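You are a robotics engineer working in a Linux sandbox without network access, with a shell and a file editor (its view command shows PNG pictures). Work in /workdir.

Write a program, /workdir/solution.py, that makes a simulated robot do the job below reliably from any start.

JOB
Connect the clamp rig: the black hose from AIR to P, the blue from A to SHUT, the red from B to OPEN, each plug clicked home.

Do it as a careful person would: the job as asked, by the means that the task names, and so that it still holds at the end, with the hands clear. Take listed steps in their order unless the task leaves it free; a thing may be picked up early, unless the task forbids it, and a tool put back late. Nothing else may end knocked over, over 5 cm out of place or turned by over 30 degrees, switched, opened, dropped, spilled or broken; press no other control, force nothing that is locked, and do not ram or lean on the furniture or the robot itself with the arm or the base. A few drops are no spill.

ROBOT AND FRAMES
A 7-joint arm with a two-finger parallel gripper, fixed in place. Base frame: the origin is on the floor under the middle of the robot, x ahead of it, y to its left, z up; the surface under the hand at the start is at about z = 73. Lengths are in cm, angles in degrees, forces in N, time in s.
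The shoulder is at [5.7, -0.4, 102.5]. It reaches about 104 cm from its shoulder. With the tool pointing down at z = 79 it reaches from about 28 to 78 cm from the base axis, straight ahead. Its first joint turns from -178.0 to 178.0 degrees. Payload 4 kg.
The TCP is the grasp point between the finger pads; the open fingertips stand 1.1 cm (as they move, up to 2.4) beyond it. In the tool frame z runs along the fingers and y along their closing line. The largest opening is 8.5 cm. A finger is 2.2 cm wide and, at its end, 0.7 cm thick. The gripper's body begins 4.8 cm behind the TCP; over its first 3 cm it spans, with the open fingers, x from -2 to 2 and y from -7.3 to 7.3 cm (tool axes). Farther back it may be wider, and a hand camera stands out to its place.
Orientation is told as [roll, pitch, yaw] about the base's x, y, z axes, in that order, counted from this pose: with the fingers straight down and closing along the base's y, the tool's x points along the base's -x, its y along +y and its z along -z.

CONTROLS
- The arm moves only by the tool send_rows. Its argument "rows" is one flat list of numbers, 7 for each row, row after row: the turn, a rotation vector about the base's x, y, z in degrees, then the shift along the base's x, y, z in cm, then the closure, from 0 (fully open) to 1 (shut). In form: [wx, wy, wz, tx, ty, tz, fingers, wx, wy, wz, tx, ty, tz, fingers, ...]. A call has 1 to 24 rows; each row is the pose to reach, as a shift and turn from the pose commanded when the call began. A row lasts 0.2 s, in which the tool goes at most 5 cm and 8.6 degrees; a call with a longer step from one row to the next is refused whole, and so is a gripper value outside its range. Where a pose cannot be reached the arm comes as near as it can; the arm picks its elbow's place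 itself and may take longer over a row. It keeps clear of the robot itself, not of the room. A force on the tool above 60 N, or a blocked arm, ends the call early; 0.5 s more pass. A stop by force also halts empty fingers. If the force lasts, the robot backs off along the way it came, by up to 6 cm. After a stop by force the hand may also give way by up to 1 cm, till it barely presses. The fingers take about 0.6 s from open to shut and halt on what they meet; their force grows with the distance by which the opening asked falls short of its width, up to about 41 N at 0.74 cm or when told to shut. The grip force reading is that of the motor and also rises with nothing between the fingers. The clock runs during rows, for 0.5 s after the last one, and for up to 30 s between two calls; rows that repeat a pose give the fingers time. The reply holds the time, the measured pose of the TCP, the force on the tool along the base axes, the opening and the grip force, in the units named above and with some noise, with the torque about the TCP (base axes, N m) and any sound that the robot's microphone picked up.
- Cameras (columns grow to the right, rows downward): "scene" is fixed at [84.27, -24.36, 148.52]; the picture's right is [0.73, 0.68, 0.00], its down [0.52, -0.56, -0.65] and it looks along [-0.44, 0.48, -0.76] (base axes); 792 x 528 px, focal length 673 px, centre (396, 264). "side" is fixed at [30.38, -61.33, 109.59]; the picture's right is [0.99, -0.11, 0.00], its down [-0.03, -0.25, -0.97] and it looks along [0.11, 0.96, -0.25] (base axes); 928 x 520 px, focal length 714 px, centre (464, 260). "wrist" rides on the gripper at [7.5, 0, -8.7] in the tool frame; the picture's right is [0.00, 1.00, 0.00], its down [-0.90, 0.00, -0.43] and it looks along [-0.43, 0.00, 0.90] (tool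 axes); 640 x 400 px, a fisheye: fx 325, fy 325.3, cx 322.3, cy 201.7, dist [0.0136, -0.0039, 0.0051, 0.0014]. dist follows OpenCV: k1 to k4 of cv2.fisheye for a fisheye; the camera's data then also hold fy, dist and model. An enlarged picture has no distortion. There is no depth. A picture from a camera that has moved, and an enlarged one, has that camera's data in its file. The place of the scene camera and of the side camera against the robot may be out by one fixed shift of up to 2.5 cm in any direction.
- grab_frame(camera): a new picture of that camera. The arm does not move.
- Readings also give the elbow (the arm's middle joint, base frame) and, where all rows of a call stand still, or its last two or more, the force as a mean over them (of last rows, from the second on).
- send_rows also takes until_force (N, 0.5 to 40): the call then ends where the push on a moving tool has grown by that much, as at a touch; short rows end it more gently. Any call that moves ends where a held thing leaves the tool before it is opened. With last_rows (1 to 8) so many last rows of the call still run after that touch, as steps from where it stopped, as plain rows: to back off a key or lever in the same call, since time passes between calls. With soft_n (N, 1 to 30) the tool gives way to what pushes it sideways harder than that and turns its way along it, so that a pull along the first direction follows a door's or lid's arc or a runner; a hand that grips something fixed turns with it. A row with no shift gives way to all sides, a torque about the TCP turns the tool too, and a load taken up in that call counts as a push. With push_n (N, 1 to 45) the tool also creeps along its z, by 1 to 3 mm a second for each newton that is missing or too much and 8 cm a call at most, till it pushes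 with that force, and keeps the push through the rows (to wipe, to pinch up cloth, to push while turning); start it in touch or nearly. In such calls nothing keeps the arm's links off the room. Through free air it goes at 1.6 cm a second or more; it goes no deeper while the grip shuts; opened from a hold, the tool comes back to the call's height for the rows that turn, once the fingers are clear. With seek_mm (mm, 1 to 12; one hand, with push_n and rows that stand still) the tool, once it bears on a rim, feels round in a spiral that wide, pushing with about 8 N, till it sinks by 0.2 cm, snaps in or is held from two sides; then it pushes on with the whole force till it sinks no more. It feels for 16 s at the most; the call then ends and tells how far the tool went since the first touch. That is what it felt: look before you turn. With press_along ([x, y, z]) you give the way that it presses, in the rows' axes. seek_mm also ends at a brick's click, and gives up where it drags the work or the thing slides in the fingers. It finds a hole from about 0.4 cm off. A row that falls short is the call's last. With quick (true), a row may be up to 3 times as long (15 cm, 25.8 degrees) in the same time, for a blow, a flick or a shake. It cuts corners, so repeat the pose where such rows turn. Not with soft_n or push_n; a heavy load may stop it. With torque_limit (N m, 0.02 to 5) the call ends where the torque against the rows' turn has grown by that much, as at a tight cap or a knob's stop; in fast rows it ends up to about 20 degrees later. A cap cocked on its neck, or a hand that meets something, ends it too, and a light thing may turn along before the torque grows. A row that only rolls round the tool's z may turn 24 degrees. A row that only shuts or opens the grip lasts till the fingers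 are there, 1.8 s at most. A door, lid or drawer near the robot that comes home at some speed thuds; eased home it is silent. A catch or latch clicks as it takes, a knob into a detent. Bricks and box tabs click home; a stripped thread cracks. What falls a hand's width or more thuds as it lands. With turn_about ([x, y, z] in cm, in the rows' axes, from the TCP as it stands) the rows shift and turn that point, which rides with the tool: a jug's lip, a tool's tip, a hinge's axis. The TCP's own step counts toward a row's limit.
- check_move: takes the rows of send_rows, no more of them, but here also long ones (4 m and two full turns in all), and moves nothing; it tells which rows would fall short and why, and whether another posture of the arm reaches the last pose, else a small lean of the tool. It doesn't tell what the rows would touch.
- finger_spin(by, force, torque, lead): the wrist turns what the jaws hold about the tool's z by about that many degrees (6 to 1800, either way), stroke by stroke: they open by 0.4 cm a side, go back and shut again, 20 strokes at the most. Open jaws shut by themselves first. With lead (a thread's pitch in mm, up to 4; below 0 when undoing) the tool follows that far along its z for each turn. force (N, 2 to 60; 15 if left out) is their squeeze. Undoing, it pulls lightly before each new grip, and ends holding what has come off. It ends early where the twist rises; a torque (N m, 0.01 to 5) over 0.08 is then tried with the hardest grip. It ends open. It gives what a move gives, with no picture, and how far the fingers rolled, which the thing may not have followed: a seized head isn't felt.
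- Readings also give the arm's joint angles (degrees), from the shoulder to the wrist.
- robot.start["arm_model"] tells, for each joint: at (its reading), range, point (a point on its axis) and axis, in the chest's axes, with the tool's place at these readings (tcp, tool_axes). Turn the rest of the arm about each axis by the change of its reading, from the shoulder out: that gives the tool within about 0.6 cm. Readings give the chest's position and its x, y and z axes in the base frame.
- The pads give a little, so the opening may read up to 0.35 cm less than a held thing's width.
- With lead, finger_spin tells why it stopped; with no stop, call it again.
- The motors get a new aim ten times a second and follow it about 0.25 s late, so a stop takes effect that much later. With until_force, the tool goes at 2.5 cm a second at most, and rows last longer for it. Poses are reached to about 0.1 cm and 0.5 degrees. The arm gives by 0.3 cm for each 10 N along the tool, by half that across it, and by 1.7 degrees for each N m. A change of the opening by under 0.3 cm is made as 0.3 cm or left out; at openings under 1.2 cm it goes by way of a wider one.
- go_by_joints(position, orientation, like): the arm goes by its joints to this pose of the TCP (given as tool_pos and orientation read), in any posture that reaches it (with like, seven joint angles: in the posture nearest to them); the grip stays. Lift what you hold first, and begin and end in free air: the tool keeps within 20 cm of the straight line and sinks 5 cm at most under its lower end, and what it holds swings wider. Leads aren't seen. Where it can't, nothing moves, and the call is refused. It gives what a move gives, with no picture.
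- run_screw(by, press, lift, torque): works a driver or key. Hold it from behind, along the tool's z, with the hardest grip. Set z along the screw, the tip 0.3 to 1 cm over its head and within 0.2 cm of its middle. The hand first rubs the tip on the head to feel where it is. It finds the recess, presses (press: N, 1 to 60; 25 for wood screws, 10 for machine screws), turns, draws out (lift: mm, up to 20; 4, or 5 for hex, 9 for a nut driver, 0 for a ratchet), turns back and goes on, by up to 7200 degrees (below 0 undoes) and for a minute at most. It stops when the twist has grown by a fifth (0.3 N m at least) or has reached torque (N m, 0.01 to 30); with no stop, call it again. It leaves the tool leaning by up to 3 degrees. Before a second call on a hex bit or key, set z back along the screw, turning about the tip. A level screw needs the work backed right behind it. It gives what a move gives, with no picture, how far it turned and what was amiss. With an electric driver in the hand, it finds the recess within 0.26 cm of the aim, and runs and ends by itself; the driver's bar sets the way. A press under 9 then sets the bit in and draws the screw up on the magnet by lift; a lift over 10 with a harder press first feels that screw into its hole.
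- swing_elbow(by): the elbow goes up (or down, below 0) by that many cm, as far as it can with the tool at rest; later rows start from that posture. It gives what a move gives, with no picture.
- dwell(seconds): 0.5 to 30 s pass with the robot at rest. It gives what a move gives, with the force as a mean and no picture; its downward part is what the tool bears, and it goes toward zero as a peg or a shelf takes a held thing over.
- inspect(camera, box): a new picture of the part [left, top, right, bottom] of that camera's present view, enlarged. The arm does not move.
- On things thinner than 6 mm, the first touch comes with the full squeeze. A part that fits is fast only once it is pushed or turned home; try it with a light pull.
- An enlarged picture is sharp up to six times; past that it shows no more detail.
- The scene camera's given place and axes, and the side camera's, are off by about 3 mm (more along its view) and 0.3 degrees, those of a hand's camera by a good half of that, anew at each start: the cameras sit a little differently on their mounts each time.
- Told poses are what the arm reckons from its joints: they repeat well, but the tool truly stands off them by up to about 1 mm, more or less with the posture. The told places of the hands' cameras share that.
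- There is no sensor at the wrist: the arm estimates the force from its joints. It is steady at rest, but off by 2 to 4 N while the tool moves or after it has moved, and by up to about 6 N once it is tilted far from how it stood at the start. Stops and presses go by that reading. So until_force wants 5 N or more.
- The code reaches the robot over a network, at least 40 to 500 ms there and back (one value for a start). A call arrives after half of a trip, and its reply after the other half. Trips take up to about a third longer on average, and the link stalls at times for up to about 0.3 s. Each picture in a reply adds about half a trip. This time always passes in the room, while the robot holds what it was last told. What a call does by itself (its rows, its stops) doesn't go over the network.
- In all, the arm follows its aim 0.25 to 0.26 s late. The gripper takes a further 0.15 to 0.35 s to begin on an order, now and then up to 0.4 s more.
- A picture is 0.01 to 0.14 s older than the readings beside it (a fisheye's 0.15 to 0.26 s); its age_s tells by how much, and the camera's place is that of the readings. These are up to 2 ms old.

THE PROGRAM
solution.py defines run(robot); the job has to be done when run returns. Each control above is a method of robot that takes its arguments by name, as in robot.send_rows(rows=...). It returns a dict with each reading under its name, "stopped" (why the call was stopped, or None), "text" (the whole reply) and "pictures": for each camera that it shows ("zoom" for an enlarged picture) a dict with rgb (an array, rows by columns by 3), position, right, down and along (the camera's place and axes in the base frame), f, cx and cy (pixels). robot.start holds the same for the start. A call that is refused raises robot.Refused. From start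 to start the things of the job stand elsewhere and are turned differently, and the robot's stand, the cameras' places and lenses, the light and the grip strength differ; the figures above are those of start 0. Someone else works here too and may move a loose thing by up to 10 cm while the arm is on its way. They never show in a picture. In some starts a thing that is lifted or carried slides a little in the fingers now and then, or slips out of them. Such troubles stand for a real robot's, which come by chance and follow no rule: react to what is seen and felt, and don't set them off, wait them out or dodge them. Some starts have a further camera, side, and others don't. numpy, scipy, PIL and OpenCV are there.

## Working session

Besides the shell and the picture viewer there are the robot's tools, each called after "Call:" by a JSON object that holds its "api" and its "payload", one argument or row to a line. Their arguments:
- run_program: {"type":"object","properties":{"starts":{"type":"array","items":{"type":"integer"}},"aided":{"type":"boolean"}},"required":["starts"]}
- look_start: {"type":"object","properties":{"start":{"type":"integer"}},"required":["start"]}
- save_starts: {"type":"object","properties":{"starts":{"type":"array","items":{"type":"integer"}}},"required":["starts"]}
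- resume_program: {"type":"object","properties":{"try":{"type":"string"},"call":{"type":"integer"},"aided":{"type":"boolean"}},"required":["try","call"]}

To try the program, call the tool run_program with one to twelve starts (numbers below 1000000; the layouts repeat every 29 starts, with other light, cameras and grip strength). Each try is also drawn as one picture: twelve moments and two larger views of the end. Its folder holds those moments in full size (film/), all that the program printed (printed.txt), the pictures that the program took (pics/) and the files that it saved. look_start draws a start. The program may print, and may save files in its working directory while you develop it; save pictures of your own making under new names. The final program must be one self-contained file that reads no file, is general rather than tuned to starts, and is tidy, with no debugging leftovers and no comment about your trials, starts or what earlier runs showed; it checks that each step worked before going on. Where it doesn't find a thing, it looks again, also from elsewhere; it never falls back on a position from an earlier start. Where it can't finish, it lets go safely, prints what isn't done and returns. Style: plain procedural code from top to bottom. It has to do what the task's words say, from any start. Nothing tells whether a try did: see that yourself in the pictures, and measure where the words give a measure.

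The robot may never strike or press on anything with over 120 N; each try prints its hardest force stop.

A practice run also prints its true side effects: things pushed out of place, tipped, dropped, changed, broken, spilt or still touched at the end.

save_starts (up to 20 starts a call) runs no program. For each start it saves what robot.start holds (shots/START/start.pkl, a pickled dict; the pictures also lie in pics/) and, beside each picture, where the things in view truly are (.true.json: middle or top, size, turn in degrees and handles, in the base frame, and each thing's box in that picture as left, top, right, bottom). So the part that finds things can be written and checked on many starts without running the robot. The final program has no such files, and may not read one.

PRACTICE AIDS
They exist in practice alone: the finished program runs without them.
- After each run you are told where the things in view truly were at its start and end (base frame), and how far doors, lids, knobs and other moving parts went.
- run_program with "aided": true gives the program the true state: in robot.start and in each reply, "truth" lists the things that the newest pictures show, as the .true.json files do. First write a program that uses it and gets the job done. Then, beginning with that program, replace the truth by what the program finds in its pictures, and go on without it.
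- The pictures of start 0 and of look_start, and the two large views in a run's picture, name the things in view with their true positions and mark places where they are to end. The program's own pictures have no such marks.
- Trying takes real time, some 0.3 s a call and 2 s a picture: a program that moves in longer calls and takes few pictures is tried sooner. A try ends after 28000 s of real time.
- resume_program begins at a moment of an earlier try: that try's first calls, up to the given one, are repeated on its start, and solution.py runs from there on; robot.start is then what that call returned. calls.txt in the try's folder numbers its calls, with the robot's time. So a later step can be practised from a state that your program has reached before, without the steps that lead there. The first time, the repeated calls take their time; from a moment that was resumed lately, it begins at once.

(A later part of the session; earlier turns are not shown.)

```bash
cd /workdir; cat src/c_plan.py; cat src/d_motion.py
```

```text
# ---------------------------------------------------------------- poses and paths

def twist(axes):
    """The yaw that the tool would have if it were tilted to point straight down."""
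    x, z = axes[..., 0], axes[..., 2]
    return bearing((z - UP) * x[..., 2:] / (z[..., 2:] - 1) - x)


def upright_tool(yaw):
    forward = -heading(yaw)
    return np.stack([forward, np.cross(-UP, forward), -UP + 0 * forward], -1)


def winding(pose):
    """How far the last joint is turned from its upper limit, which lies at about 0."""
    return (bearing(pose[0] - SHOULDER) - twist(pose[1])) % 360


def within_reach(position, nearest, farthest):
    """The position, drawn in or out to this range of distances from the arm's first axis."""
    radius = span(position, SHOULDER)[..., None]
    return position + heading(bearing(position - SHOULDER)) * (radius.clip(nearest, farthest) - radius)


def blend(pose, other, part):
    """The poses that lie this part of the way from one to the other."""
    return pose[0] + part * (other[0] - pose[0]), turn(part * turn_between(pose[1], other[1])) @ pose[1]


def along(poses):
    """The poses with others in between."""
    return [blend(a, b, part) for a, b in zip(poses, poses[1:]) for part in (0, 0.35, 0.7)] + poses[-1:]


def orbit(pivot, start, end, arc, spin):
    """Upright poses from the start pose to the end position that go round the pivot by arc and turn by spin."""
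    poses = []
    for part in np.linspace(0, 1, 2 + int(max(abs(arc) / 30, abs(spin) / 60)))[1:]:
        radius = span(start[0], pivot) * (1 - part) + span(end, pivot) * part
        position = pivot + radius * heading(bearing(start[0] - pivot) + part * arc)
        poses.append((at_height(position, start[0][2] * (1 - part) + end[2] * part),
                      upright_tool(twist(start[1]) + part * spin)))
    return poses


def holding(plug, side, hold):
    """The tool's pose when it has the plug as in hold and leans off the plug's axis towards side."""
    def frame(axis, towards):
        towards = unit(towards - dot(towards, axis) * axis)
        return np.stack(np.broadcast_arrays(axis, towards, np.cross(axis, towards)), -1)

    axes = frame(plug[1], side) @ np.swapaxes(frame(hold[1], np.cross([0, 1.0, 0], hold[1])), -1, -2)
    return plug[0] - (axes @ hold[0][..., None])[..., 0], axes


def pad_hold(pitch, depth):
    """A plug in the tool's frame, at this pitch to the fingers and so deep inside the pads' corner."""
    sin, cos = np.sin(np.radians(pitch)), np.cos(np.radians(pitch))
    axis, side = np.array([sin, 0, cos]), np.array([cos, 0, -sin])
    return PAD_CORNER + depth * side + min(depth * sin / cos - min(0.6, depth / sin / cos / 2), 0.5) * axis, axis


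def seated_plug(rig, socket):
    return on_rig(rig, SOCKETS[socket]) + PLUG_FRONT * UP, -UP


def seated_ends(cell, socket):
    """The other end of the hose that belongs in this socket, in a list that is empty until that end is home."""
    return [seated_plug(cell["rig"], PARTNERS[socket])] if PARTNERS[socket] in cell["seated"] else []


def over_socket(top, height, lean, hold):
    """The tool's pose with the plug upright and its tip this high over a socket's top."""
    return holding((top + (PLUG_TIP + height) * UP, -UP), heading(lean), hold)


def way_in(pose, axis):
    """The poses by which the empty hand comes down to this one at a plug: high and upright, near, there."""
    steep, closing = max(-axis[2], 0), pose[1][..., 1]
    back = unit((1 - steep) * (UP - dot(UP, closing) * closing) - steep * pose[1][..., 2])
    near = pose[0] + 6.5 * back, pose[1]
    high = within_reach(at_height(near[0] + 5 * back, HIGH_Z), 30, 58)
    return [(high, upright_tool(twist(pose[1]))), near, pose]


# ---------------------------------------------------------------- what is in the way

def arch(plug, other):
    """Points on the hose between two plugs."""
    t = np.linspace(0, 1, 40)[:, None]
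    a, b = plug[0] + PLUG_REAR * plug[1], other[0] + PLUG_REAR * other[1]
    spread = 2.5 * heading(bearing(b - a))
    for pull in np.arange(4, 30):
        c, d = a - pull * plug[1] - spread, b - pull * other[1] + spread
        points = (1 - t) ** 3 * a + 3 * t * (1 - t) ** 2 * c + 3 * t ** 2 * (1 - t) * d + t ** 3 * b
        if np.linalg.norm(np.diff(points, axis=0), axis=1).sum() > HOSE_LENGTH:
            break
    return points


def balls(points, radius):
    return np.column_stack([points, np.full(len(points), radius)])


def plug_balls(plug):
    return balls(plug[0] + np.array([-1.6, -0.8, 0, 0.8])[:, None] * plug[1], 0.72)


def obstacles(rig, seated, socket=None):
    """Balls (x, y, z, radius) for what is hard, less the given socket, and for the hoses that are in place."""
    tops = [(x, y, top) for x0, x1, y0, y1, top in BLOCKS
            for x in np.linspace(x0, x1, int(x1 - x0) + 2) for y in np.linspace(y0, y1, int(y1 - y0) + 2)]
    hard = [balls(on_rig(rig, tops), 0.0)]
    hard += [balls(on_rig(rig, [top]) - 0.7 * UP, 0.8) for name, top in SOCKETS.items() if name != socket]
    hard += [plug_balls(seated_plug(rig, name)) for name in seated if name != socket]
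    soft = [np.zeros((1, 4))]
    soft += [balls(arch(seated_plug(rig, a), seated_plug(rig, b)), 0.3) for _, a, b in HOSES if {a, b} <= seated]
    return np.vstack(hard), np.vstack(soft)


def floor_under(rig, points, blocks=()):
    """The height of the table, the rig's plate or one of these blocks under the points."""
    x, y, _ = np.moveaxis((points - rig[:3]) @ turn(rig[3] * UP), -1, 0)
    heights = [top * (x > x0 - 0.3) * (x < x1 + 0.3) * (y > y0 - 0.3) * (y < y1 + 0.3)
               for x0, x1, y0, y1, top in [PLATE, *blocks]]
    return rig[2] + np.max(heights, 0)


def hand_boxes():
    """The hand, its fingers GAP apart, as boxes of (x, |y|, z) ranges."""
    fingers = np.array(FINGER_BOXES) + np.array([0, 0, 1, 1, 0, 0]) * GAP / 2
    return np.vstack([fingers, BODY_BOXES]).reshape(-1, 3, 2).astype(np.float32)


def clearance(pose, things):
    """The least gap between the hand and the balls; it is below zero where they overlap."""
    x, y, z = np.moveaxis((things[:, :3] - pose[0][..., None, :]) @ pose[1], -1, 0).astype(np.float32)
    y, least = abs(y), np.inf
    for (x0, x1), (y0, y1), (z0, z1) in hand_boxes():
        sideways = np.maximum(y0 - y, y - y1) if y0 else y - y1
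        outside = np.maximum(np.maximum(x0 - x, x - x1), np.maximum(z0 - z, z - z1))
        least = np.minimum(least, np.maximum(outside, sideways))
    return np.min(least - things[:, 3], -1)


# ---------------------------------------------------------------- choosing a grasp

def reach_cost(pose, wall):
    """0 where the arm takes the pose with ease, and 20 or more where it cannot or would meet the wall."""
    wrist = pose[0] - WRIST_TO_TCP * pose[1][..., 2]
    line, length = unit(wrist - SHOULDER), np.linalg.norm(wrist - SHOULDER, axis=-1, keepdims=True)
    foot = (UPPER_ARM ** 2 - FOREARM ** 2 + length ** 2) / (2 * length)
    radius = np.sqrt(np.maximum(UPPER_ARM ** 2 - foot ** 2, 0))
    upward = unit(UP - dot(UP, line) * line)
    bend, farthest = 180, np.maximum(pose[0] @ wall[0], wrist @ wall[0])
    for swivel in (-40, -20, 0, 20, 40):
        out = np.cos(np.radians(swivel)) * upward + np.sin(np.radians(swivel)) * np.cross(line, upward)
        elbow = SHOULDER + foot * line + radius * out
        bend = np.minimum(bend, angle_between(wrist - elbow, pose[1][..., 2]) + 0.15 * abs(swivel))
        farthest = np.maximum(farthest, elbow @ wall[0])
    return (np.interp(length[..., 0], [25, 26, 33, 67, 72, 73], [22, 2, 0, 0, 1, 21])
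            + np.interp(bend, [105, 116, 122], [0, 1.5, 21.5])
            + np.interp(wall[1] - farthest, [9, 12, 17], [22, 3, 0]))


def path_cost(cell, poses, hard, soft):
    """How hard the poses are to reach, and how near they bring the hand to things."""
    corners = np.array([(x, sign * y, z) for xs, ys, zs in hand_boxes()
                        for x in xs for y in ys for z in zs for sign in (-1, 1)])
    worst = 0
    for pose in poses:
        points = pose[0][..., None, :] + corners @ np.swapaxes(pose[1], -1, -2)
        height = points[..., 2] - floor_under(cell["rig"], points)
        tips, rest = height[..., :32].min(-1), height[..., 32:].min(-1)
        gap = np.minimum(clearance(pose, hard), rest - 0.4)
        worst = np.maximum(worst, np.stack([
            reach_cost(pose, cell["wall"]), 20 * ramp(tips, 0.05, -0.3),
            np.interp(gap, [-0.2, 0.3, 1.3], [22.5, 2.5, 0]),
            np.interp(clearance(pose, soft), [-1.5, 0, 1.5], [12, 3, 0])]))
    return worst.sum(0)


def footprint_cost(views, pose):
    """How much hose the pictures show where the fingertips would come down."""
    spots = np.array([(x, sign * (GAP / 2 + y), 2.3) for x in (-1, -0.5) for y in (-0.1, 0.4, 0.8) for sign in (-1, 1)])
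    points = pose[0][..., None, :] + spots @ np.swapaxes(pose[1], -1, -2)
    seen = [sample(view, view["red"] + view["blue"] + ramp(view["black"], 0.5, 0.9), points) for view in views]
    return 10 * np.min(seen, 0).mean(-1) if views else 0


def cover_cost(views, colour, plug):
    """How much the pictures show of another hose lying across the plug."""
    points = plug[0] + np.linspace(PLUG_REAR, PLUG_TIP, 10)[:, None] * plug[1] + BODY_SIDE[2] * UP
    seen = [sum(sample(view, view[other], points) for other in {"red", "blue"} - {colour}).mean() for view in views]
    return 12 * min(seen, default=0)


def take_costs(cell, colour, plug, others, holds, views):
    """The sides from which the hand may come at a plug, and the cost of each for each hold."""
    hard, soft = obstacles(cell["rig"], cell["seated"])
    hard = np.vstack([hard] + [plug_balls(other) for other in others])
    standing = plug[1][2] < -0.5
    if standing:
        soft = np.vstack([soft] + [balls(arch(plug, other), -0.5) for other in others])
    sides = heading(BEARINGS)[:, :2] @ np.array(across(plug[1]))
    sides = sides[sides[:, 2] > -0.65]
    costs = []
    for hold in holds:
        pose = holding(plug, sides, hold)
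        cost = path_cost(cell, along(way_in(pose, plug[1])), hard, soft)
        costs.append(cost if standing else cost + footprint_cost(views, pose) + 2 * (1 - sides[:, 2]))
    return sides, np.array(costs) + cover_cost(views, colour, plug)


def push_cost(cell, socket, hold, leans, heights):
    """The cost of bringing a plug, held so, down into the socket with the hand leaning towards these bearings."""
    hard, soft = obstacles(cell["rig"], cell["seated"], socket)
    plug = seated_plug(cell["rig"], socket)
    soft = np.vstack([soft] + [balls(arch(plug, other), -0.5) for other in seated_ends(cell, socket)])
    pose = holding(plug, heading(leans), hold)
    above = [(pose[0] + height * UP, pose[1]) for height in heights]
    return path_cost(cell, along(way_in(pose, -UP))[1:] + above, hard, soft)


def standing_plug(rig, socket, direction):
    """How a hose's free end stands on this side of the socket that holds its other end."""
    spot = on_rig(rig, SOCKETS[socket]) + LOOP_WIDTH * heading(direction)
    return at_height(spot, floor_under(rig, spot, BLOCKS) + PLUG_TIP), unit(-UP - 0.15 * heading(direction))


def landing_costs(cell, socket):
    """For each bearing from a socket, how hard its hose would be to finish if the free end came to stand there."""
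    plugs = [standing_plug(cell["rig"], socket, direction) for direction in BEARINGS[::2]]
    options = grasp_options(dict(cell, seated=cell["seated"] | {socket}), PARTNERS[socket], plugs, [])
    costs = [min([option["cost"] for option in options if option["plug"] is plug], default=TOO_COSTLY)
             + 3 * (plug[0][2] > TABLE_Z + 5) for plug in plugs]
    return np.interp(BEARINGS, BEARINGS[::2], ndimage.gaussian_filter1d(costs, 0.9, mode="wrap"), period=360)


def tether_arc(cell, socket, plug):
    """The way round its seated end, as a signed angle, by which a hose's free end best gets to its socket."""
    rig = cell["rig"]
    pivot, end = on_rig(rig, SOCKETS[PARTNERS[socket]]), at_height(on_rig(rig, SOCKETS[socket]), TETHER_Z)
    start, soft = (at_height(plug[0], TETHER_Z), TOOL_DOWN), obstacles(rig, cell["seated"])[1]

    def cost(arc):
        gap = min(span(position, soft).min() for position, _ in orbit(pivot, start, end, arc, 0))
        return abs(arc) / 100 + 2 * ramp(gap, 5, 1)

    arc = (bearing(end - pivot) - bearing(plug[0] - pivot)) % 360
    return min(arc, arc - 360, key=cost)


def grasp_options(cell, socket, plugs, views):
    """Ways to take one of the free plugs and push it into the socket."""
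    top, anchors = on_rig(cell["rig"], SOCKETS[socket]), seated_ends(cell, socket)
    chord = bearing(on_rig(cell["rig"], SOCKETS[PARTNERS[socket]]) - top)
    shapes = [(pitch, depth) for pitch in (21, 27, 33, 39, 45, 51, 57, 63) for depth in (0.5, 0.8)]
    holds, typical = [pad_hold(*shape) for shape in shapes], pad_hold(39, 0.5)
    heights = [3, 8] if anchors or not cell["seated"] else [8, 18, CARRY_Z - top[2] - 2]
    pushes = np.array([push_cost(cell, socket, hold, BEARINGS, heights) + abs(pitch - 40) / 20 + 2 * (0.8 - depth)
                       for hold, (pitch, depth) in zip(holds, shapes)])
    pushing = over_socket(top, 0, BEARINGS, typical)
    landings = None if anchors else landing_costs(cell, socket)
    options = []
    for plug in plugs:
        others = anchors or [other for other in plugs if other is not plug]
        sides, takes = take_costs(cell, COLOURS[socket], plug, others, holds, views)
        costs = takes[:, :, None] + pushes[:, None]
        taking = holding(plug, sides, typical)
        winds = winding(taking)[:, None] + 0 * BEARINGS
        spins = twist(pushing[1]) - twist(taking[1])[:, None]
        apart = others[0][0] - plug[0] if others else across(plug[1])[0]
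        bends = np.degrees(np.arctan2(np.cross(sides, plug[1]) @ apart, sides @ apart))[:, None] % 360
        if anchors:
            arc, skews = tether_arc(cell, socket, plug), bends - (chord - BEARINGS) % 360
            spins = arc + skews + wrap(spins - arc - skews)
            ends = winds - spins + wrap(winding(pushing) - winds + spins)
            wound = np.maximum(abs(winds - 180), abs(ends - 180))
            costs += np.interp(wound, [160, 172, 180], [0, 1.5, 20]) + ((arc - skews) / 200) ** 2 + (skews / 130) ** 2
        else:
            arc = 0
            costs += np.interp(BEARINGS + bends + LOOP_CURL, BEARINGS, landings - landings.min(), period=360)
        for i, j in zip(*np.nonzero(costs.min(0) < TOO_COSTLY)):
            k = costs[:, i, j].argmin()
            options.append({"cost": costs[k, i, j], "plug": plug, "others": others, "side": sides[i],
                            "hold": holds[k], "lean": BEARINGS[j], "wind": winds[i, j], "spin": spins[i, j],
                            "arc": arc})
    return options


def shifting_options(cell, socket, plugs, views):
    """Ways to take one of the free plugs, also off centre or by its hose, only to set it down elsewhere."""
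    shapes = [(pitch, depth, 0, aside) for pitch in (10, 20, 35, 50, 65, 80) for depth in (0.5, 0.8)
              for aside in (0, -0.45, 0.45)]
    shapes += [(pitch, 0.5, back, aside) for pitch, back in ((35, 3.2), (80, 4.0)) for aside in (0, -0.85, 0.85)]
    holds = [(centre + back * axis + [0, aside, 0], axis)
             for pitch, depth, back, aside in shapes for centre, axis in [pad_hold(pitch, depth)]]
    options = []
    for plug in plugs:
        others = seated_ends(cell, socket) + [other for other in plugs if other is not plug]
        sides, costs = take_costs(cell, COLOURS[socket], plug, others, holds, views)
        costs += min(span(resting_place(cell, plug, others), plug[0]), 12) / 2 - 3
        options += [{"cost": cost + shapes[k][2] + abs(shapes[k][3]), "plug": plug, "others": others,
                     "side": sides[i], "hold": holds[k], "lean": np.nan}
                    for (k, i), cost in np.ndenumerate(costs) if cost < 20]
    return options


def wary_cost(cell, option):
    """An option's cost, raised for what it shares with those that have failed."""
    cost = option["cost"]
    for failed in cell["failed"]:
        same_plug = np.linalg.norm(option["plug"][0] - failed["plug"][0]) < 2
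        same_grasp = same_plug and angle_between(option["side"], failed["side"]) < 25
        same_lean = abs(wrap(option["lean"] - failed["lean"])) < 15
        cost += 1.5 * same_grasp + 1.5 * same_lean + 4 * (same_grasp and same_lean)
    return cost


def fetch_path(option):
    """The poses from high over a plug down to its grasp."""
    return way_in(holding(option["plug"], option["side"], option["hold"]), option["plug"][1])


def delivery_path(cell, socket, option):
    """The poses from an upright one over the place where a plug was taken to its hovering over the socket."""
    high, near, _ = fetch_path(option)
    hover = over_socket(on_rig(cell["rig"], SOCKETS[socket]), HOVER, option["lean"], option["hold"])
    for pivot, _ in seated_ends(cell, socket):
        lifted, end = (at_height(near[0], TETHER_Z), high[1]), at_height(hover[0], TETHER_Z)
        arc = option["arc"] + wrap(bearing(end - pivot) - bearing(lifted[0] - pivot) - option["arc"])
        spin = option["spin"] + wrap(twist(hover[1]) - twist(high[1]) - option["spin"])
        return [lifted] + orbit(pivot, lifted, end, arc, spin) + [hover]
    stage = within_reach(at_height(high[0], CARRY_Z), 42, 50), upright_tool(twist(hover[1]))
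    return [stage, (at_height(hover[0], CARRY_Z if cell["seated"] else HIGH_Z), hover[1]), hover]


def resting_place(cell, plug, others):
    """A place on the table beside the plug, in easy reach and clear of the rig, the wall and the other plugs."""
    steps = np.arange(-30, 31.0)
    spots = at_height(plug[0], TABLE_Z) + lattice(steps, steps, [0]).reshape(-1, 3)
    lacks = [abs(span(spots, SHOULDER) - 51) - 5, 22 - span(spots, cell["rig"]),
             spots @ cell["wall"][0] + 22 - cell["wall"][1]]
    lacks += [6 - span(spots, centre + ahead * axis) for centre, axis in [plug, *others] for ahead in range(-8, 9, 4)]
    return spots[np.argmin(span(spots, plug[0]) + 4 * np.maximum(lacks, 0).sum(0))]

# ---------------------------------------------------------------- moving and looking

def new_cell(robot):
    """What the program knows: the robot's last reply, its hand camera, the rig and the plugs that are home."""
    cell = {"robot": robot, "reply": robot.start, "closure": 0.0, "lens_shift": np.zeros(3),
            "rig": None, "wall": (UP, np.inf), "seated": set(), "popped": False, "failed": []}
    position, axes = tool_pose(cell)
    cell["lens"] = view_of(robot.start["pictures"]["wrist"], 30)
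    cell["mount"] = (cell["lens"]["eye"] - position) @ axes, cell["lens"]["axes"] @ axes
    return cell


def tool_pose(cell):
    axes = Rotation.from_euler("xyz", cell["reply"]["orientation"], degrees=True).as_matrix()
    return np.array(cell["reply"]["tool_pos"], float), axes @ TOOL_DOWN


def rows_from(start, poses, closure):
    rows, last = [], np.zeros(3)
    for position, axes in poses:
        short = turn_between(start[1], axes)
        last = min(short, short - 360 * unit(short), key=lambda vector: np.linalg.norm(vector - last))
        rows += [*last, *(position - start[0]), closure]
    return [float(value) for value in rows]


def note(cell, reply):
    """Keep the robot's reply, and whether a plug that the fingers do not hold was heard to pop out."""
    cell["reply"] = reply
    cell["popped"] |= "pop" in reply.get("heard", "") and not has_plug(cell)


def move(cell, poses, step=4.0, rest=1, **limits):
    """Take the tool through the poses in rows of at most this length.  True if nothing stopped it."""
    path = [tool_pose(cell)]
    for pose in poses:
        last = path[-1]
        count = 1 + int(max(np.linalg.norm(pose[0] - last[0]) / step,
                            np.linalg.norm(turn_between(last[1], pose[1])) / min(8.0, 3 * step)))
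        path += [blend(last, pose, (k + 1) / count) for k in range(count)]
    path += path[-1:] * rest
    for k in range(0, len(path) - 1, 22):
        rows = rows_from(path[k], path[k + 1:k + 23], cell["closure"])
        note(cell, cell["robot"].send_rows(rows=rows, **limits))
        if cell["reply"]["stopped"] or "out of reach" in cell["reply"]["text"]:
            return False
    return True


def shift(cell, vector, **options):
    position, axes = tool_pose(cell)
    return move(cell, [(position + vector, axes)], **options)


def set_opening(cell, opening):
    cell["closure"] = 1 - opening / FULL_OPENING
    move(cell, [], rest=3)


def has_something(cell):
    return cell["closure"] == 1 and cell["reply"]["width"] > 0.2


def has_plug(cell):
    return has_something(cell) and abs(cell["reply"]["width"] - 2 * BODY_SIDE[2]) < 0.2


def elbow_is_up(cell):
    return cell["reply"]["elbow"][2] > SHOULDER[2]


def in_reach(cell, poses):
    return "every row is in reach" in cell["robot"].check_move(rows=rows_from(tool_pose(cell), poses, 0.0))["text"]


def by_joints(cell, pose, wind):
    """Go by the joints to an upright pose, with the elbow up and the last joint wound as told.  True if it did."""
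    angles = Rotation.from_matrix(pose[1] @ TOOL_DOWN).as_euler("xyz", degrees=True)
    like = np.array([bearing(pose[0] - SHOULDER), 20, 0, 80, 0, 80, np.clip(180 - wind, -175, 175)])
    try:
        note(cell, cell["robot"].go_by_joints(position=pose[0].tolist(), orientation=angles.tolist(),
                                              like=like.tolist()))
    except cell["robot"].Refused:
        return False
    return not cell["reply"]["stopped"]


def rise(cell):
    """Draw the hand back and up, till it is upright and over everything."""
    pose = tool_pose(cell)
    if pose[0][2] < HIGH_Z - 1 or pose[1][2, 2] > -0.99:
        high, near, _ = way_in(pose, -UP)
        if pose[0][2] < TETHER_Z and not move(cell, [near], step=2.0, rest=0):
            shift(cell, 5 * UP, step=2.0)
        if not move(cell, [high]):
            by_joints(cell, high, winding(high))


def travel(cell, pose, wind):
    """Go over everything to a high and upright pose.  True if the tool got there."""
    rise(cell)
    if by_joints(cell, pose, wind):
        return True
    start = tool_pose(cell)
    arc = wrap(bearing(pose[0] - SHOULDER) - bearing(start[0] - SHOULDER))
    return move(cell, orbit(SHOULDER, start, pose[0], arc, arc)) and by_joints(cell, pose, wind)


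def look(cell, target, radius):
    """A view by the hand's camera, enlarged to show this radius round the target."""
    (position, axes), (place, aim) = tool_pose(cell), cell["mount"]
    lens = dict(cell["lens"], eye=position + axes @ place, axes=aim @ axes.T)
    distance, size = np.linalg.norm(target - lens["eye"]), np.array(lens["rgb"].shape[1::-1])
    half = max(int(lens["focal"][0] * np.arctan(radius / distance)), 54)
    if 2 * half < size[1]:
        middle = project(lens, target).clip(half, size - half).astype(int)
        box = [*(middle - half).tolist(), *(middle + half).tolist()]
        view = view_of(cell["robot"].inspect(camera="wrist", box=box)["pictures"]["zoom"], distance)
    else:
        view = view_of(cell["robot"].grab_frame(camera="wrist")["pictures"]["wrist"], distance)
    axes = view["axes"].T @ aim
    view["tool"] = view["eye"] - axes @ place, axes
    view["eye"] = view["eye"] + axes @ cell["lens_shift"]
    return view


def survey(cell, middle, target, radius, aside):
    """Views of the target from three places high over middle, the outer two this far to either side."""
    out, (normal, distance) = bearing(middle - SHOULDER), cell["wall"]
    places = [within_reach(at_height(middle + ahead * heading(out) + left * heading(out + 90), HIGH_Z), 30, 62)
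              for ahead, left in ((0, -aside), (0.55 * aside, 0), (0, aside))]
    if span(places[2], tool_pose(cell)[0]) < span(places[0], tool_pose(cell)[0]):
        places.reverse()
    views = []
    for place in places:
        pose = place - max(place @ normal + 16 - distance, 0) * normal, upright_tool(out - 180)
        if views:
            move(cell, [pose], rest=2)
        else:
            travel(cell, pose, winding(pose))
            set_opening(cell, FULL_OPENING)
        views.append(look(cell, target, radius))
    return views
```

```bash
cd /workdir; cat src/e_job.py; cat src/z_dev.py
```

```text
# ---------------------------------------------------------------- finding things

def rig_guesses(cell):
    """Places where the rig may be: where it was, then where the cameras show it with the arm here and there."""
    if cell["rig"] is not None:
        yield cell["rig"]
    for direction in (0, -45, 45, -90, 90):
        under = at_height(tool_pose(cell)[0], TABLE_Z)
        for camera in ("scene", "wrist"):
            picture = cell["robot"].grab_frame(camera=camera)["pictures"][camera]
            view = view_of(picture, 0.85 * np.linalg.norm(picture["position"] - under))
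            rig, mark = search_rig([view], SHOULDER, 75)
            if mark > RIG_MARK and 25 < span(rig, SHOULDER) < 80:
                yield rig
        travel(cell, (at_height(SHOULDER + 32 * heading(direction), HIGH_Z), upright_tool(direction - 180)), 180)


def measure_rig(cell, rig):
    """Fix the rig's pose, and how far the hand's camera is off its told place, by views with the hand turned."""
    place, terms, seen = within_reach(at_height(rig[:3], HIGH_Z), 30, 62), [], []
    for spin in (-110, 0, 110):
        move(cell, [(place, upright_tool(bearing(place - SHOULDER) - 180 + spin))], rest=2)
        view = look(cell, rig[:3] + 5 * UP, 13)
        terms.append(np.hstack([np.eye(3, 2), -view["tool"][1]]))
        seen.append(fit_rig([view], rig)[:3] - TABLE_Z * UP)
    x, y, *offset = np.linalg.lstsq(np.vstack(terms), np.hstack(seen), rcond=0.1)[0]
    cell["rig"] = np.array([x, y, TABLE_Z, rig[3]])
    cell["lens_shift"] += offset


def check_rig(cell):
    """Find the rig and see that the seated plugs are still there.  False if there is no rig."""
    for guess in rig_guesses(cell):
        middle = at_height(guess[:3], TABLE_Z + 5)
        views = survey(cell, middle, middle, 13, 16)
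        rig, mark = search_rig(views, middle, 12)
        if mark < RIG_MARK:
            continue
        if cell["rig"] is None or span(rig, cell["rig"]) > 0.6 or abs(wrap(rig[3] - cell["rig"][3])) > 3:
            measure_rig(cell, fit_rig(views, np.array([rig[0], rig[1], TABLE_Z, rig[3]])))
        doubtful = {socket for socket in cell["seated"] if not shows_seated(cell, views, socket)}
        if doubtful:
            views = survey(cell, middle - 5 * heading(bearing(middle - SHOULDER)), middle, 13, 23)
            cell["seated"] -= {socket for socket in doubtful if not shows_seated(cell, views, socket)}
        cell["popped"] = False
        return True
    return False


def shows_seated(cell, views, socket):
    """Whether the views show the right plug home in the socket.  After a pop, less doubt is allowed."""
    offset, mark = fit_seated(views, COLOURS[socket], seated_plug(cell["rig"], socket))
    return mark > SEATED_MARK and np.hypot(*offset[:2]) < 0.4 and offset[2] < (0.17 if cell["popped"] else 0.45)


def scene_view(cell):
    """The fixed camera's first picture, with the camera shifted till the rig shows where it is."""
    picture = cell["robot"].start["pictures"]["scene"]
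    view = view_of(picture, np.linalg.norm(picture["position"] - cell["rig"][:3]))
    seen, mark = search_rig([view], cell["rig"], 6)
    if mark > RIG_MARK and np.linalg.norm((cell["rig"] - seen)[:3]) < 4:
        view["eye"] += (cell["rig"] - seen)[:3]
    return view


def plug_guesses(cell, colour, known):
    """Places where a free plug may be: by its hose's seated end, where wide pictures show the like, on the rig."""
    middle, reach = (at_height(known[0][0], TABLE_Z + 3), HOSE_LENGTH) if known else (cell["rig"][:3] + 3 * UP, 64)
    if known:
        yield middle
    for back in (0, 14):
        views, tried = survey(cell, middle - back * heading(bearing(middle - SHOULDER)), middle, 90, 14), []
        for view in views:
            keep_to_table(view, colour, cell["rig"])
        for place, _ in guess_plugs(views, colour, middle, reach, 2.5):
            if len(tried) < 3 and 20 < span(place, SHOULDER) < 80 and all(span(place, old) > 8 for old in tried):
                if span(place, cell["rig"]) > 18:
                    wall = find_wall(views + [scene_view(cell)], place, bearing(place - cell["rig"][:3]))
                    cell["wall"] = wall or cell["wall"]
                tried.append(place)
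                yield place
    yield from middle + 9 * heading(np.arange(0, 360, 90) + 25 * len(cell["failed"]))


def find_free_plugs(cell, socket):
    """The free plugs of the hose that belongs in this socket, and the views that show them."""
    middle, colour, known = cell["rig"][:3], COLOURS[socket], seated_ends(cell, socket)
    for place in plug_guesses(cell, colour, known):
        if span(place, middle) < 18:
            views = survey(cell, place, place, 11, 22)
        else:
            views = survey(cell, place + 10 * heading(bearing(middle - place)), place, 11, 14)
        if plugs := find_plugs(views, colour, place, 12, known):
            return plugs, views
    return [], []


# ---------------------------------------------------------------- handling a plug

def take(cell, colour, option):
    """From high over a plug, go down, close on it and lift it a little.  True if the fingers have it."""
    plug, (_, near, _) = option["plug"], fetch_path(option)
    set_opening(cell, GAP)
    if not move(cell, [near], step=3.0, rest=2):
        return False
    (centre, _), mark = refit_plug(look(cell, plug[0], 4), colour, plug)
    if mark < NEAR_MARK:
        return False
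    pose = holding((centre, plug[1]), option["side"], option["hold"])
    if not move(cell, [blend(tool_pose(cell), pose, 0.8)], step=0.5, rest=0, until_force=12):
        return False
    if not move(cell, [pose], step=0.2, until_force=8):
        if np.linalg.norm(tool_pose(cell)[0] - pose[0]) > 0.5:
            return False
        shift(cell, 0.15 * UP)
    set_opening(cell, 0)
    return has_something(cell) and move(cell, [(pose[0] + 1.5 * UP, pose[1]), near], step=1.5, rest=0)


def let_go(cell):
    set_opening(cell, GAP)
    rise(cell)


def put_down(cell, socket, option):
    """Set the plug down, if the fingers hold it, where it is easy to take again; then let go."""
    position, axes = tool_pose(cell)
    if has_something(cell):
        if anchors := seated_ends(cell, socket):
            costs = landing_costs(cell, PARTNERS[socket]) + abs(wrap(BEARINGS - bearing(position - anchors[0][0]))) / 60
            spot = standing_plug(cell["rig"], PARTNERS[socket], BEARINGS[costs.argmin()])[0] - PLUG_TIP * UP
            lifted, upright = at_height(position, TETHER_Z), upright_tool(twist(axes))
            move(cell, [(lifted, axes), (lifted, upright), (at_height(spot, TETHER_Z), upright)], step=2.0)
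        else:
            spot = resting_place(cell, option["plug"], option["others"])
            if span(spot, position) > 16 or position[2] > TABLE_Z + 12:
                pose = at_height(spot, CARRY_Z), fetch_path(option)[0][1]
                move(cell, [(at_height(position, CARRY_Z), axes)], step=3.0)
                travel(cell, pose, winding(pose))
            else:
                move(cell, [(at_height(position + spot - option["plug"][0], position[2]), axes)], step=1.5)
        (position, axes), (centre, axis) = tool_pose(cell), option["hold"]
        lowest = position[2] + axes[2] @ centre + min(PLUG_TIP * axes[2] @ axis, -BODY_SIDE[2])
        shift(cell, (spot[2] + 3.5 - lowest) * UP, step=2.0)
        shift(cell, -3.2 * UP, step=0.4, until_force=6)
    let_go(cell)


def relocate(cell, socket, plugs, views):
    """Take a plug, or its hose, in whatever way the hand can, and set it down in a better place."""
    options = shifting_options(cell, socket, plugs, views)
    if options:
        option = min(options, key=lambda option: wary_cost(cell, option))
        high = fetch_path(option)[0]
        if not (travel(cell, high, winding(high)) and take(cell, COLOURS[socket], option)):
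            cell["failed"].append(option)
        put_down(cell, socket, option)


def look_at_hold(cell, colour, hold):
    """How the plug now sits in the fingers, or None if it does not."""
    position, axes = tool_pose(cell)
    hold, mark = fit_held(look(cell, position + axes @ (hold[0] + 0.3 * hold[1]), 3), colour, hold)
    return hold if mark > HELD_MARK and has_plug(cell) else None


def easiest_lean(cell, socket, hold, lean):
    """The lean near the planned one that best suits the way in which the plug is held, or None."""
    changes = np.arange(-30, 31, 5.0)
    costs = push_cost(cell, socket, hold, lean + changes, [3]) + abs(changes) / 5
    return lean + changes[costs.argmin()] if costs.min() < TOO_COSTLY else None


def push_home(cell, mouth):
    """Push the plug in from where its tip is at the socket's mouth; on the rim, feel round.  True if it clicks."""
    resting, has_felt = cell["reply"]["force"][2], False
    move(cell, [(mouth[0] - 0.8 * UP, mouth[1])], step=0.25, rest=0, until_force=10)
    for _ in range(16):
        push, depth = cell["reply"]["force"][2] - resting, mouth[0][2] - tool_pose(cell)[0][2]
        if "snap" in cell["reply"].get("heard", ""):
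            shift(cell, max(push - 3, 0) / 25 * UP)
            return True
        if push > 9 and depth < 0.45 and not has_felt:
            move(cell, [], rest=2, push_n=22, seek_mm=4, press_along=(-UP).tolist())
            has_felt = True
        elif push > (28 if depth > 0.5 else 12) or depth > 2.2 or not has_plug(cell):
            break
        elif not shift(cell, -0.3 * UP, rest=0):
            break
    return False


def line_up(cell, socket, hold, lean):
    """Bring the plug upright over the socket, looking from two heights.  Gives the socket's top and the hold."""
    top = expected = on_rig(cell["rig"], SOCKETS[socket])
    camera_over_tip = PLUG_TIP + (hold[0] - cell["mount"][0]) @ hold[1]
    height, pitch = max(1.1, 4.2 - camera_over_tip), angle_between(hold[1], UP)
    higher = height + np.interp(pitch, [60, 72], [4.4, 1.5])
    if not move(cell, [over_socket(top, higher, lean, hold)], step=1.2, rest=3):
        return None, None
    upper = look(cell, top, 2.5)
    for _ in range(3):
        aim = over_socket(top, height, lean, hold)
        if not move(cell, [aim], step=1.0, rest=3):
            return None, None
        top, mark = fit_socket([upper, look(cell, top, 2.5)], expected)
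        hold = look_at_hold(cell, COLOURS[socket], hold)
        if hold is None or mark < SOCKET_MARK:
            return None, None
        better = over_socket(top, height, lean, hold)
        if np.linalg.norm(better[0] - aim[0]) < 0.6 and np.linalg.norm(turn_between(aim[1], better[1])) < 4:
            break
    return top, hold


def seat(cell, socket, hold, lean):
    """From over the socket, push the plug home; where it will not go, aim nearer or farther.  True if it clicks."""
    for aside in (0, 0.25, -0.25, 0.5, -0.5):
        hold = look_at_hold(cell, COLOURS[socket], hold)
        if hold is None or (lean := easiest_lean(cell, socket, hold, lean)) is None:
            return False
        top, hold = line_up(cell, socket, hold, lean)
        if top is None:
            return False
        top = top + aside * heading(lean)
        if not move(cell, [over_socket(top, 0.6, lean, hold)], step=0.6, rest=2):
            return False
        if push_home(cell, over_socket(top, 0, lean, hold)):
            return True
        shift(cell, 5 * UP, step=0.6, rest=2)
    return False


def get_ready(cell, socket, option):
    """Go high over the plug.  True if the arm can reach all that the option asks for."""
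    (high, near, grasp), delivery = fetch_path(option), delivery_path(cell, socket, option)
    delivery.append((delivery[-1][0] - (HOVER + 1.5) * UP, delivery[-1][1]))
    if seated_ends(cell, socket):
        return travel(cell, high, option["wind"]) and in_reach(cell, [near, grasp, near] + delivery)
    return (travel(cell, delivery[0], winding(delivery[0])) and in_reach(cell, delivery[1:])
            and travel(cell, high, option["wind"]) and in_reach(cell, [near, grasp]))


def deliver(cell, socket, option):
    """Carry the plug that was just taken till it hovers over the socket.  True if it got there."""
    lifted, *way, hover = delivery_path(cell, socket, option)
    if seated_ends(cell, socket):
        way.insert(0, lifted)
    elif not (move(cell, fetch_path(option)[:1], step=3.0) and by_joints(cell, lifted, winding(lifted))):
        return False
    return (has_plug(cell) and move(cell, way, step=3.5) and elbow_is_up(cell)
            and move(cell, [hover], step=2.0, rest=3) and elbow_is_up(cell))


def connect(cell, socket):
    """One try at getting a free plug of the right hose home in the socket."""
    plugs, views = find_free_plugs(cell, socket)
    options = grasp_options(cell, socket, plugs, views)
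    while options:
        option = min(options, key=lambda option: wary_cost(cell, option))
        if wary_cost(cell, option) > TOO_COSTLY:
            break
        cell["failed"].append(option)
        if get_ready(cell, socket, option):
            if (take(cell, COLOURS[socket], option) and deliver(cell, socket, option)
                    and seat(cell, socket, option["hold"], option["lean"])):
                cell["seated"].add(socket)
                cell["failed"].clear()
                let_go(cell)
            else:
                put_down(cell, socket, option)
            return
    cell["failed"] = [option for option in cell["failed"] if np.isnan(option["lean"])]
    relocate(cell, socket, plugs, views)


# ---------------------------------------------------------------- the job

def run(robot):
    cell = new_cell(robot)
    tries = dict.fromkeys(COLOURS, 0)
    try:
        while check_rig(cell):
            left = [socket for socket in COLOURS if socket not in cell["seated"]]
            if not left or tries[left[0]] == MOST_TRIES:
                break
            tries[left[0]] += 1
            connect(cell, left[0])
    except robot.Refused as refusal:
        print(f"The robot refused a call: {refusal}")
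        let_go(cell)
    shift(cell, 8 * UP)
    missing = [f"{colour} plug in {socket}" for socket, colour in COLOURS.items() if socket not in cell["seated"]]
    print("Not done: " + ", ".join(missing) if missing else "All six plugs are clicked home.")


# ================= DEV LOGGING (not in the final program)
import time as _time
np.set_printoptions(suppress=True, linewidth=200)
_D = {"calls": 0, "pics": 0, "t": 0, "truth": {}, "all": {}, "cell": None, "cpu": _time.process_time()}
def _desc(pl):
    c, a = pl; return f"{(c+0.25*a).round(2)} y{wrap(bearing(a)-90):.0f} t{angle_between(a,-UP):.0f}"
import pickle as _pickle
def _log(*a):
    with open("log.txt", "a") as f: print(f"[{_D['calls']} p{_D['pics']} {_D['t']:.0f}s]", *a, file=f)
def _case(kind, views, **kw):
    cell = _D["cell"]
    with open("cases.pkl", "ab") as f:
        _pickle.dump(dict(kw, kind=kind, views=[(v["k"], v["scale"], v["eye"].copy(), v["tool"]) for v in views], rig=cell["rig"], seated=set(cell["seated"]), truth=list(_D["all"].values())), f)
def _true(colour, near):
    ts = [t for t in _D["truth"].get("list", []) if t["name"] == colour + " plug"]
    if not ts: return ""
    t = min(ts, key=lambda t: np.linalg.norm(np.array(t["centre"]) - near))
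    return f"| true {t['centre']} y{t.get('yaw')} t{t.get('tilt')}"
class _Proxy:
    def __init__(self, robot): self._r = robot; self.start = robot.start; self.Refused = robot.Refused
    def __getattr__(self, name):
        def call(**kw):
            try: r = getattr(self._r, name)(**kw)
            except self.Refused as e: _log("REFUSED", name, str(e)[:200], kw if name == "go_by_joints" else ""); raise
            _D["calls"] += 1; _D["pics"] += len(r.get("pictures") or {})
            _D["t"] = r.get("time_s", _D["t"])
            if r.get("truth") and r.get("pictures"): _D["truth"]["list"] = r["truth"]; _D["all"][_D["pics"] % 3] = r["truth"]
            if name == "check_move" and "every row is in reach" not in r["text"]: _log("CHECK", r["text"][:260].replace("\n", " "))
            elif name == "go_by_joints":
                if r["stopped"] or abs(np.array(r["joint angles"]) - kw["like"])[[0, 2, 4, 6]].max() > 20: _log("JOINTS", r["stopped"], r["joint angles"], np.rint(kw["like"]))
            elif name == "send_rows" and (r["stopped"] or "out of reach" in r["text"]):
                _log("STOP", (r["stopped"] or "out of reach")[:90], r["tool_pos"], r["force"], r["joint angles"])
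            if kw.get("seek_mm"): _log("  seek", [l for l in r["text"].split("\n") if "tool went" in l], r.get("heard"), r["width"])
            if r.get("heard") and r["heard"] != "snap": _log("HEARD", r["heard"])
            return r
        return call
def _wrap(name, after):
    f = globals()[name]
    def g(*a, **k):
        r = f(*a, **k); after(r, *a, **k); return r
    globals()[name] = g
def _hold(h): return f"{h[0].round(2)} a{np.degrees(np.arctan2(h[1][0],h[1][2])):.1f} s{np.degrees(h[1][1]):.1f}"
def _loc(p):
    rig = _D["cell"]["rig"]; return ((p - rig[:3]) @ turn(rig[3] * UP)).round(1)
def _q(cell): return f"q{np.rint(cell['reply']['joint angles']).astype(int)}"
_marks = []; _INJECT = False
_wrap("take", lambda *a: _D.update(injected=False))
_wrap("look", lambda r, *a: r.update(k=_D["pics"]))
_wrap("guess_plugs", lambda r, v, colour, middle, reach, height, *a: _case("wide", v, colour=colour, middle=middle) if reach > 20 else None)
_wrap("new_cell", lambda r, *a: _D.update(cell=r))
_wrap("fit_plug", lambda r, *a: (_marks.append(round(float(r[1]), 2)), _D.update(fit=r)))
_wrap("refit_plug", lambda r, v, colour, plug: (_marks.append((round(float(r[1]), 2), round(float(np.linalg.norm(r[0][0] - plug[0])), 2))), _case("near", [v], colour=colour, plug=plug, found=r)))
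_wrap("find_wall", lambda r, *a: _log("wall", r and (round(float(bearing(r[0]))), round(float(r[1]), 1))))
_wrap("search_rig", lambda r, v, *a: _D.update(rigmark=(r[0].round(2), round(float(r[1]), 2))))
_wrap("fit_rig", lambda r, *a: _log("fit_rig", r.round(2), [(t["centre"], t["yaw"]) for t in _D["truth"].get("list", []) if "rig" in t["name"]]))
_seen = []
_wrap("measure_rig", lambda r, c, *a: _log("measure", c["rig"].round(2), c["lens_shift"].round(2)))
_f0 = shows_seated
def shows_seated(cell, views, socket):
    colour, expected = COLOURS[socket], seated_plug(cell["rig"], socket)
    _case("seated", views, socket=socket); r = _f0(cell, views, socket); off, mark = _D["seat"]
    _seen.append(f"{socket} {mark:.1f} z{off[2]:.2f} xy{np.hypot(*off[:2]):.2f}{'' if r else ' NO'};"); return r
_wrap("fit_seated", lambda r, *a: _D.update(seat=r))
def _rig(r, cell): _log("check_rig", _D.get("rigmark"), *sorted(_seen)); _seen.clear()
_wrap("check_rig", _rig)
def _found(r, views, colour, *a):
    _case("find", views, colour=colour, args=a, found=r)
    _log("find", colour, sorted(_marks[-12:])[::-1][:6], *[f"\n      {_desc(p)} loc{_loc(p[0])} {_true(colour, p[0])}" for p in r]); _marks.clear()
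_wrap("find_plugs", _found)
def _take(r, cell, colour, o):
    rig = cell["rig"]
    _log("take", r, f"cost {o['cost']:.1f} {_hold(o['hold'])} side{(o['side'] @ turn(rig[3]*UP)).round(1)} L{wrap(o['lean']-rig[3]):.0f} w{o.get('wind',0):.0f} spin{o.get('spin',0):.0f} arc{o.get('arc',0):.0f}",
         "near", _marks[-1:], "width", cell["reply"]["width"], cell["reply"]["finger_force"], _q(cell), _true(colour, o["plug"][0])); _marks.clear()
_wrap("take", _take)
def _held(r, view, colour, e):
    _case("held", [view], colour=colour, expected=e, found=r)
    p, R = view["tool"]; q = (p + R @ r[0][0], R @ r[0][1]); _log("  held", _hold(r[0]), f"m{r[1]:.1f}", _desc(q), _true(colour, q[0]))
_wrap("fit_held", _held)
_wrap("fit_socket", lambda r, v, top: _case("socket", v, top=top, found=r) or _log("  socket", r[0].round(2), (r[0] - top).round(2), "loc", ((r[0] - _D["cell"]["rig"][:3]) @ turn(_D["cell"]["rig"][3] * UP)).round(2), f"m{r[1]:.2f}"))
_f1 = push_home
def push_home(cell, mouth):
    tr = []; f = globals()["move"]
    def m(c, *a, **k):
        r = f(c, *a, **k); tr.append((round(float(mouth[0][2] - c["reply"]["tool_pos"][2]), 2), c["reply"]["force"][2])); return r
    if _INJECT and not _D.get("injected"):
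        _D["injected"] = True; _D["n"] = _D.get("n", 0) + 1; off = (0.25 + 0.05 * (_D["n"] % 4)) * heading(137.0 * _D["n"] + 10 * cell["rig"][3])
        mouth = (mouth[0] + off, mouth[1]); move(cell, [(mouth[0] + 0.6 * UP, mouth[1])], step=0.6, rest=2); _log("  INJECT", off.round(2))
    f0 = cell["reply"]["force"]; globals()["move"] = m; r = _f1(cell, mouth); globals()["move"] = f
    _log("  push", r, f0, tr, cell["reply"]["force"], _q(cell)); return r
_wrap("easiest_lean", lambda r, c, s, h, lean, *a: _log("  line_up", r, "from", lean) if r != lean else None)
_wrap("put_down", lambda r, *a: _log("put_down"))
_wrap("relocate", lambda r, *a: _log("relocate"))
_wrap("connect", lambda r, cell, socket, *a: _log("== connect", socket, socket in cell["seated"], f"cpu {_time.process_time()-_D['cpu']:.0f}"))
_run = run
def run(robot):
    p = _Proxy(robot)
    if robot.start["time_s"] > 0:
        a = p.grab_frame(camera="scene"); b = p.grab_frame(camera="wrist")
        p.start = dict(p.dwell(seconds=0.5), pictures={"scene": a["pictures"]["scene"], "wrist": b["pictures"]["wrist"]})
        _wrap("new_cell", lambda r, *a: r.update(seated=set(COLOURS)))
    _run(p)
```

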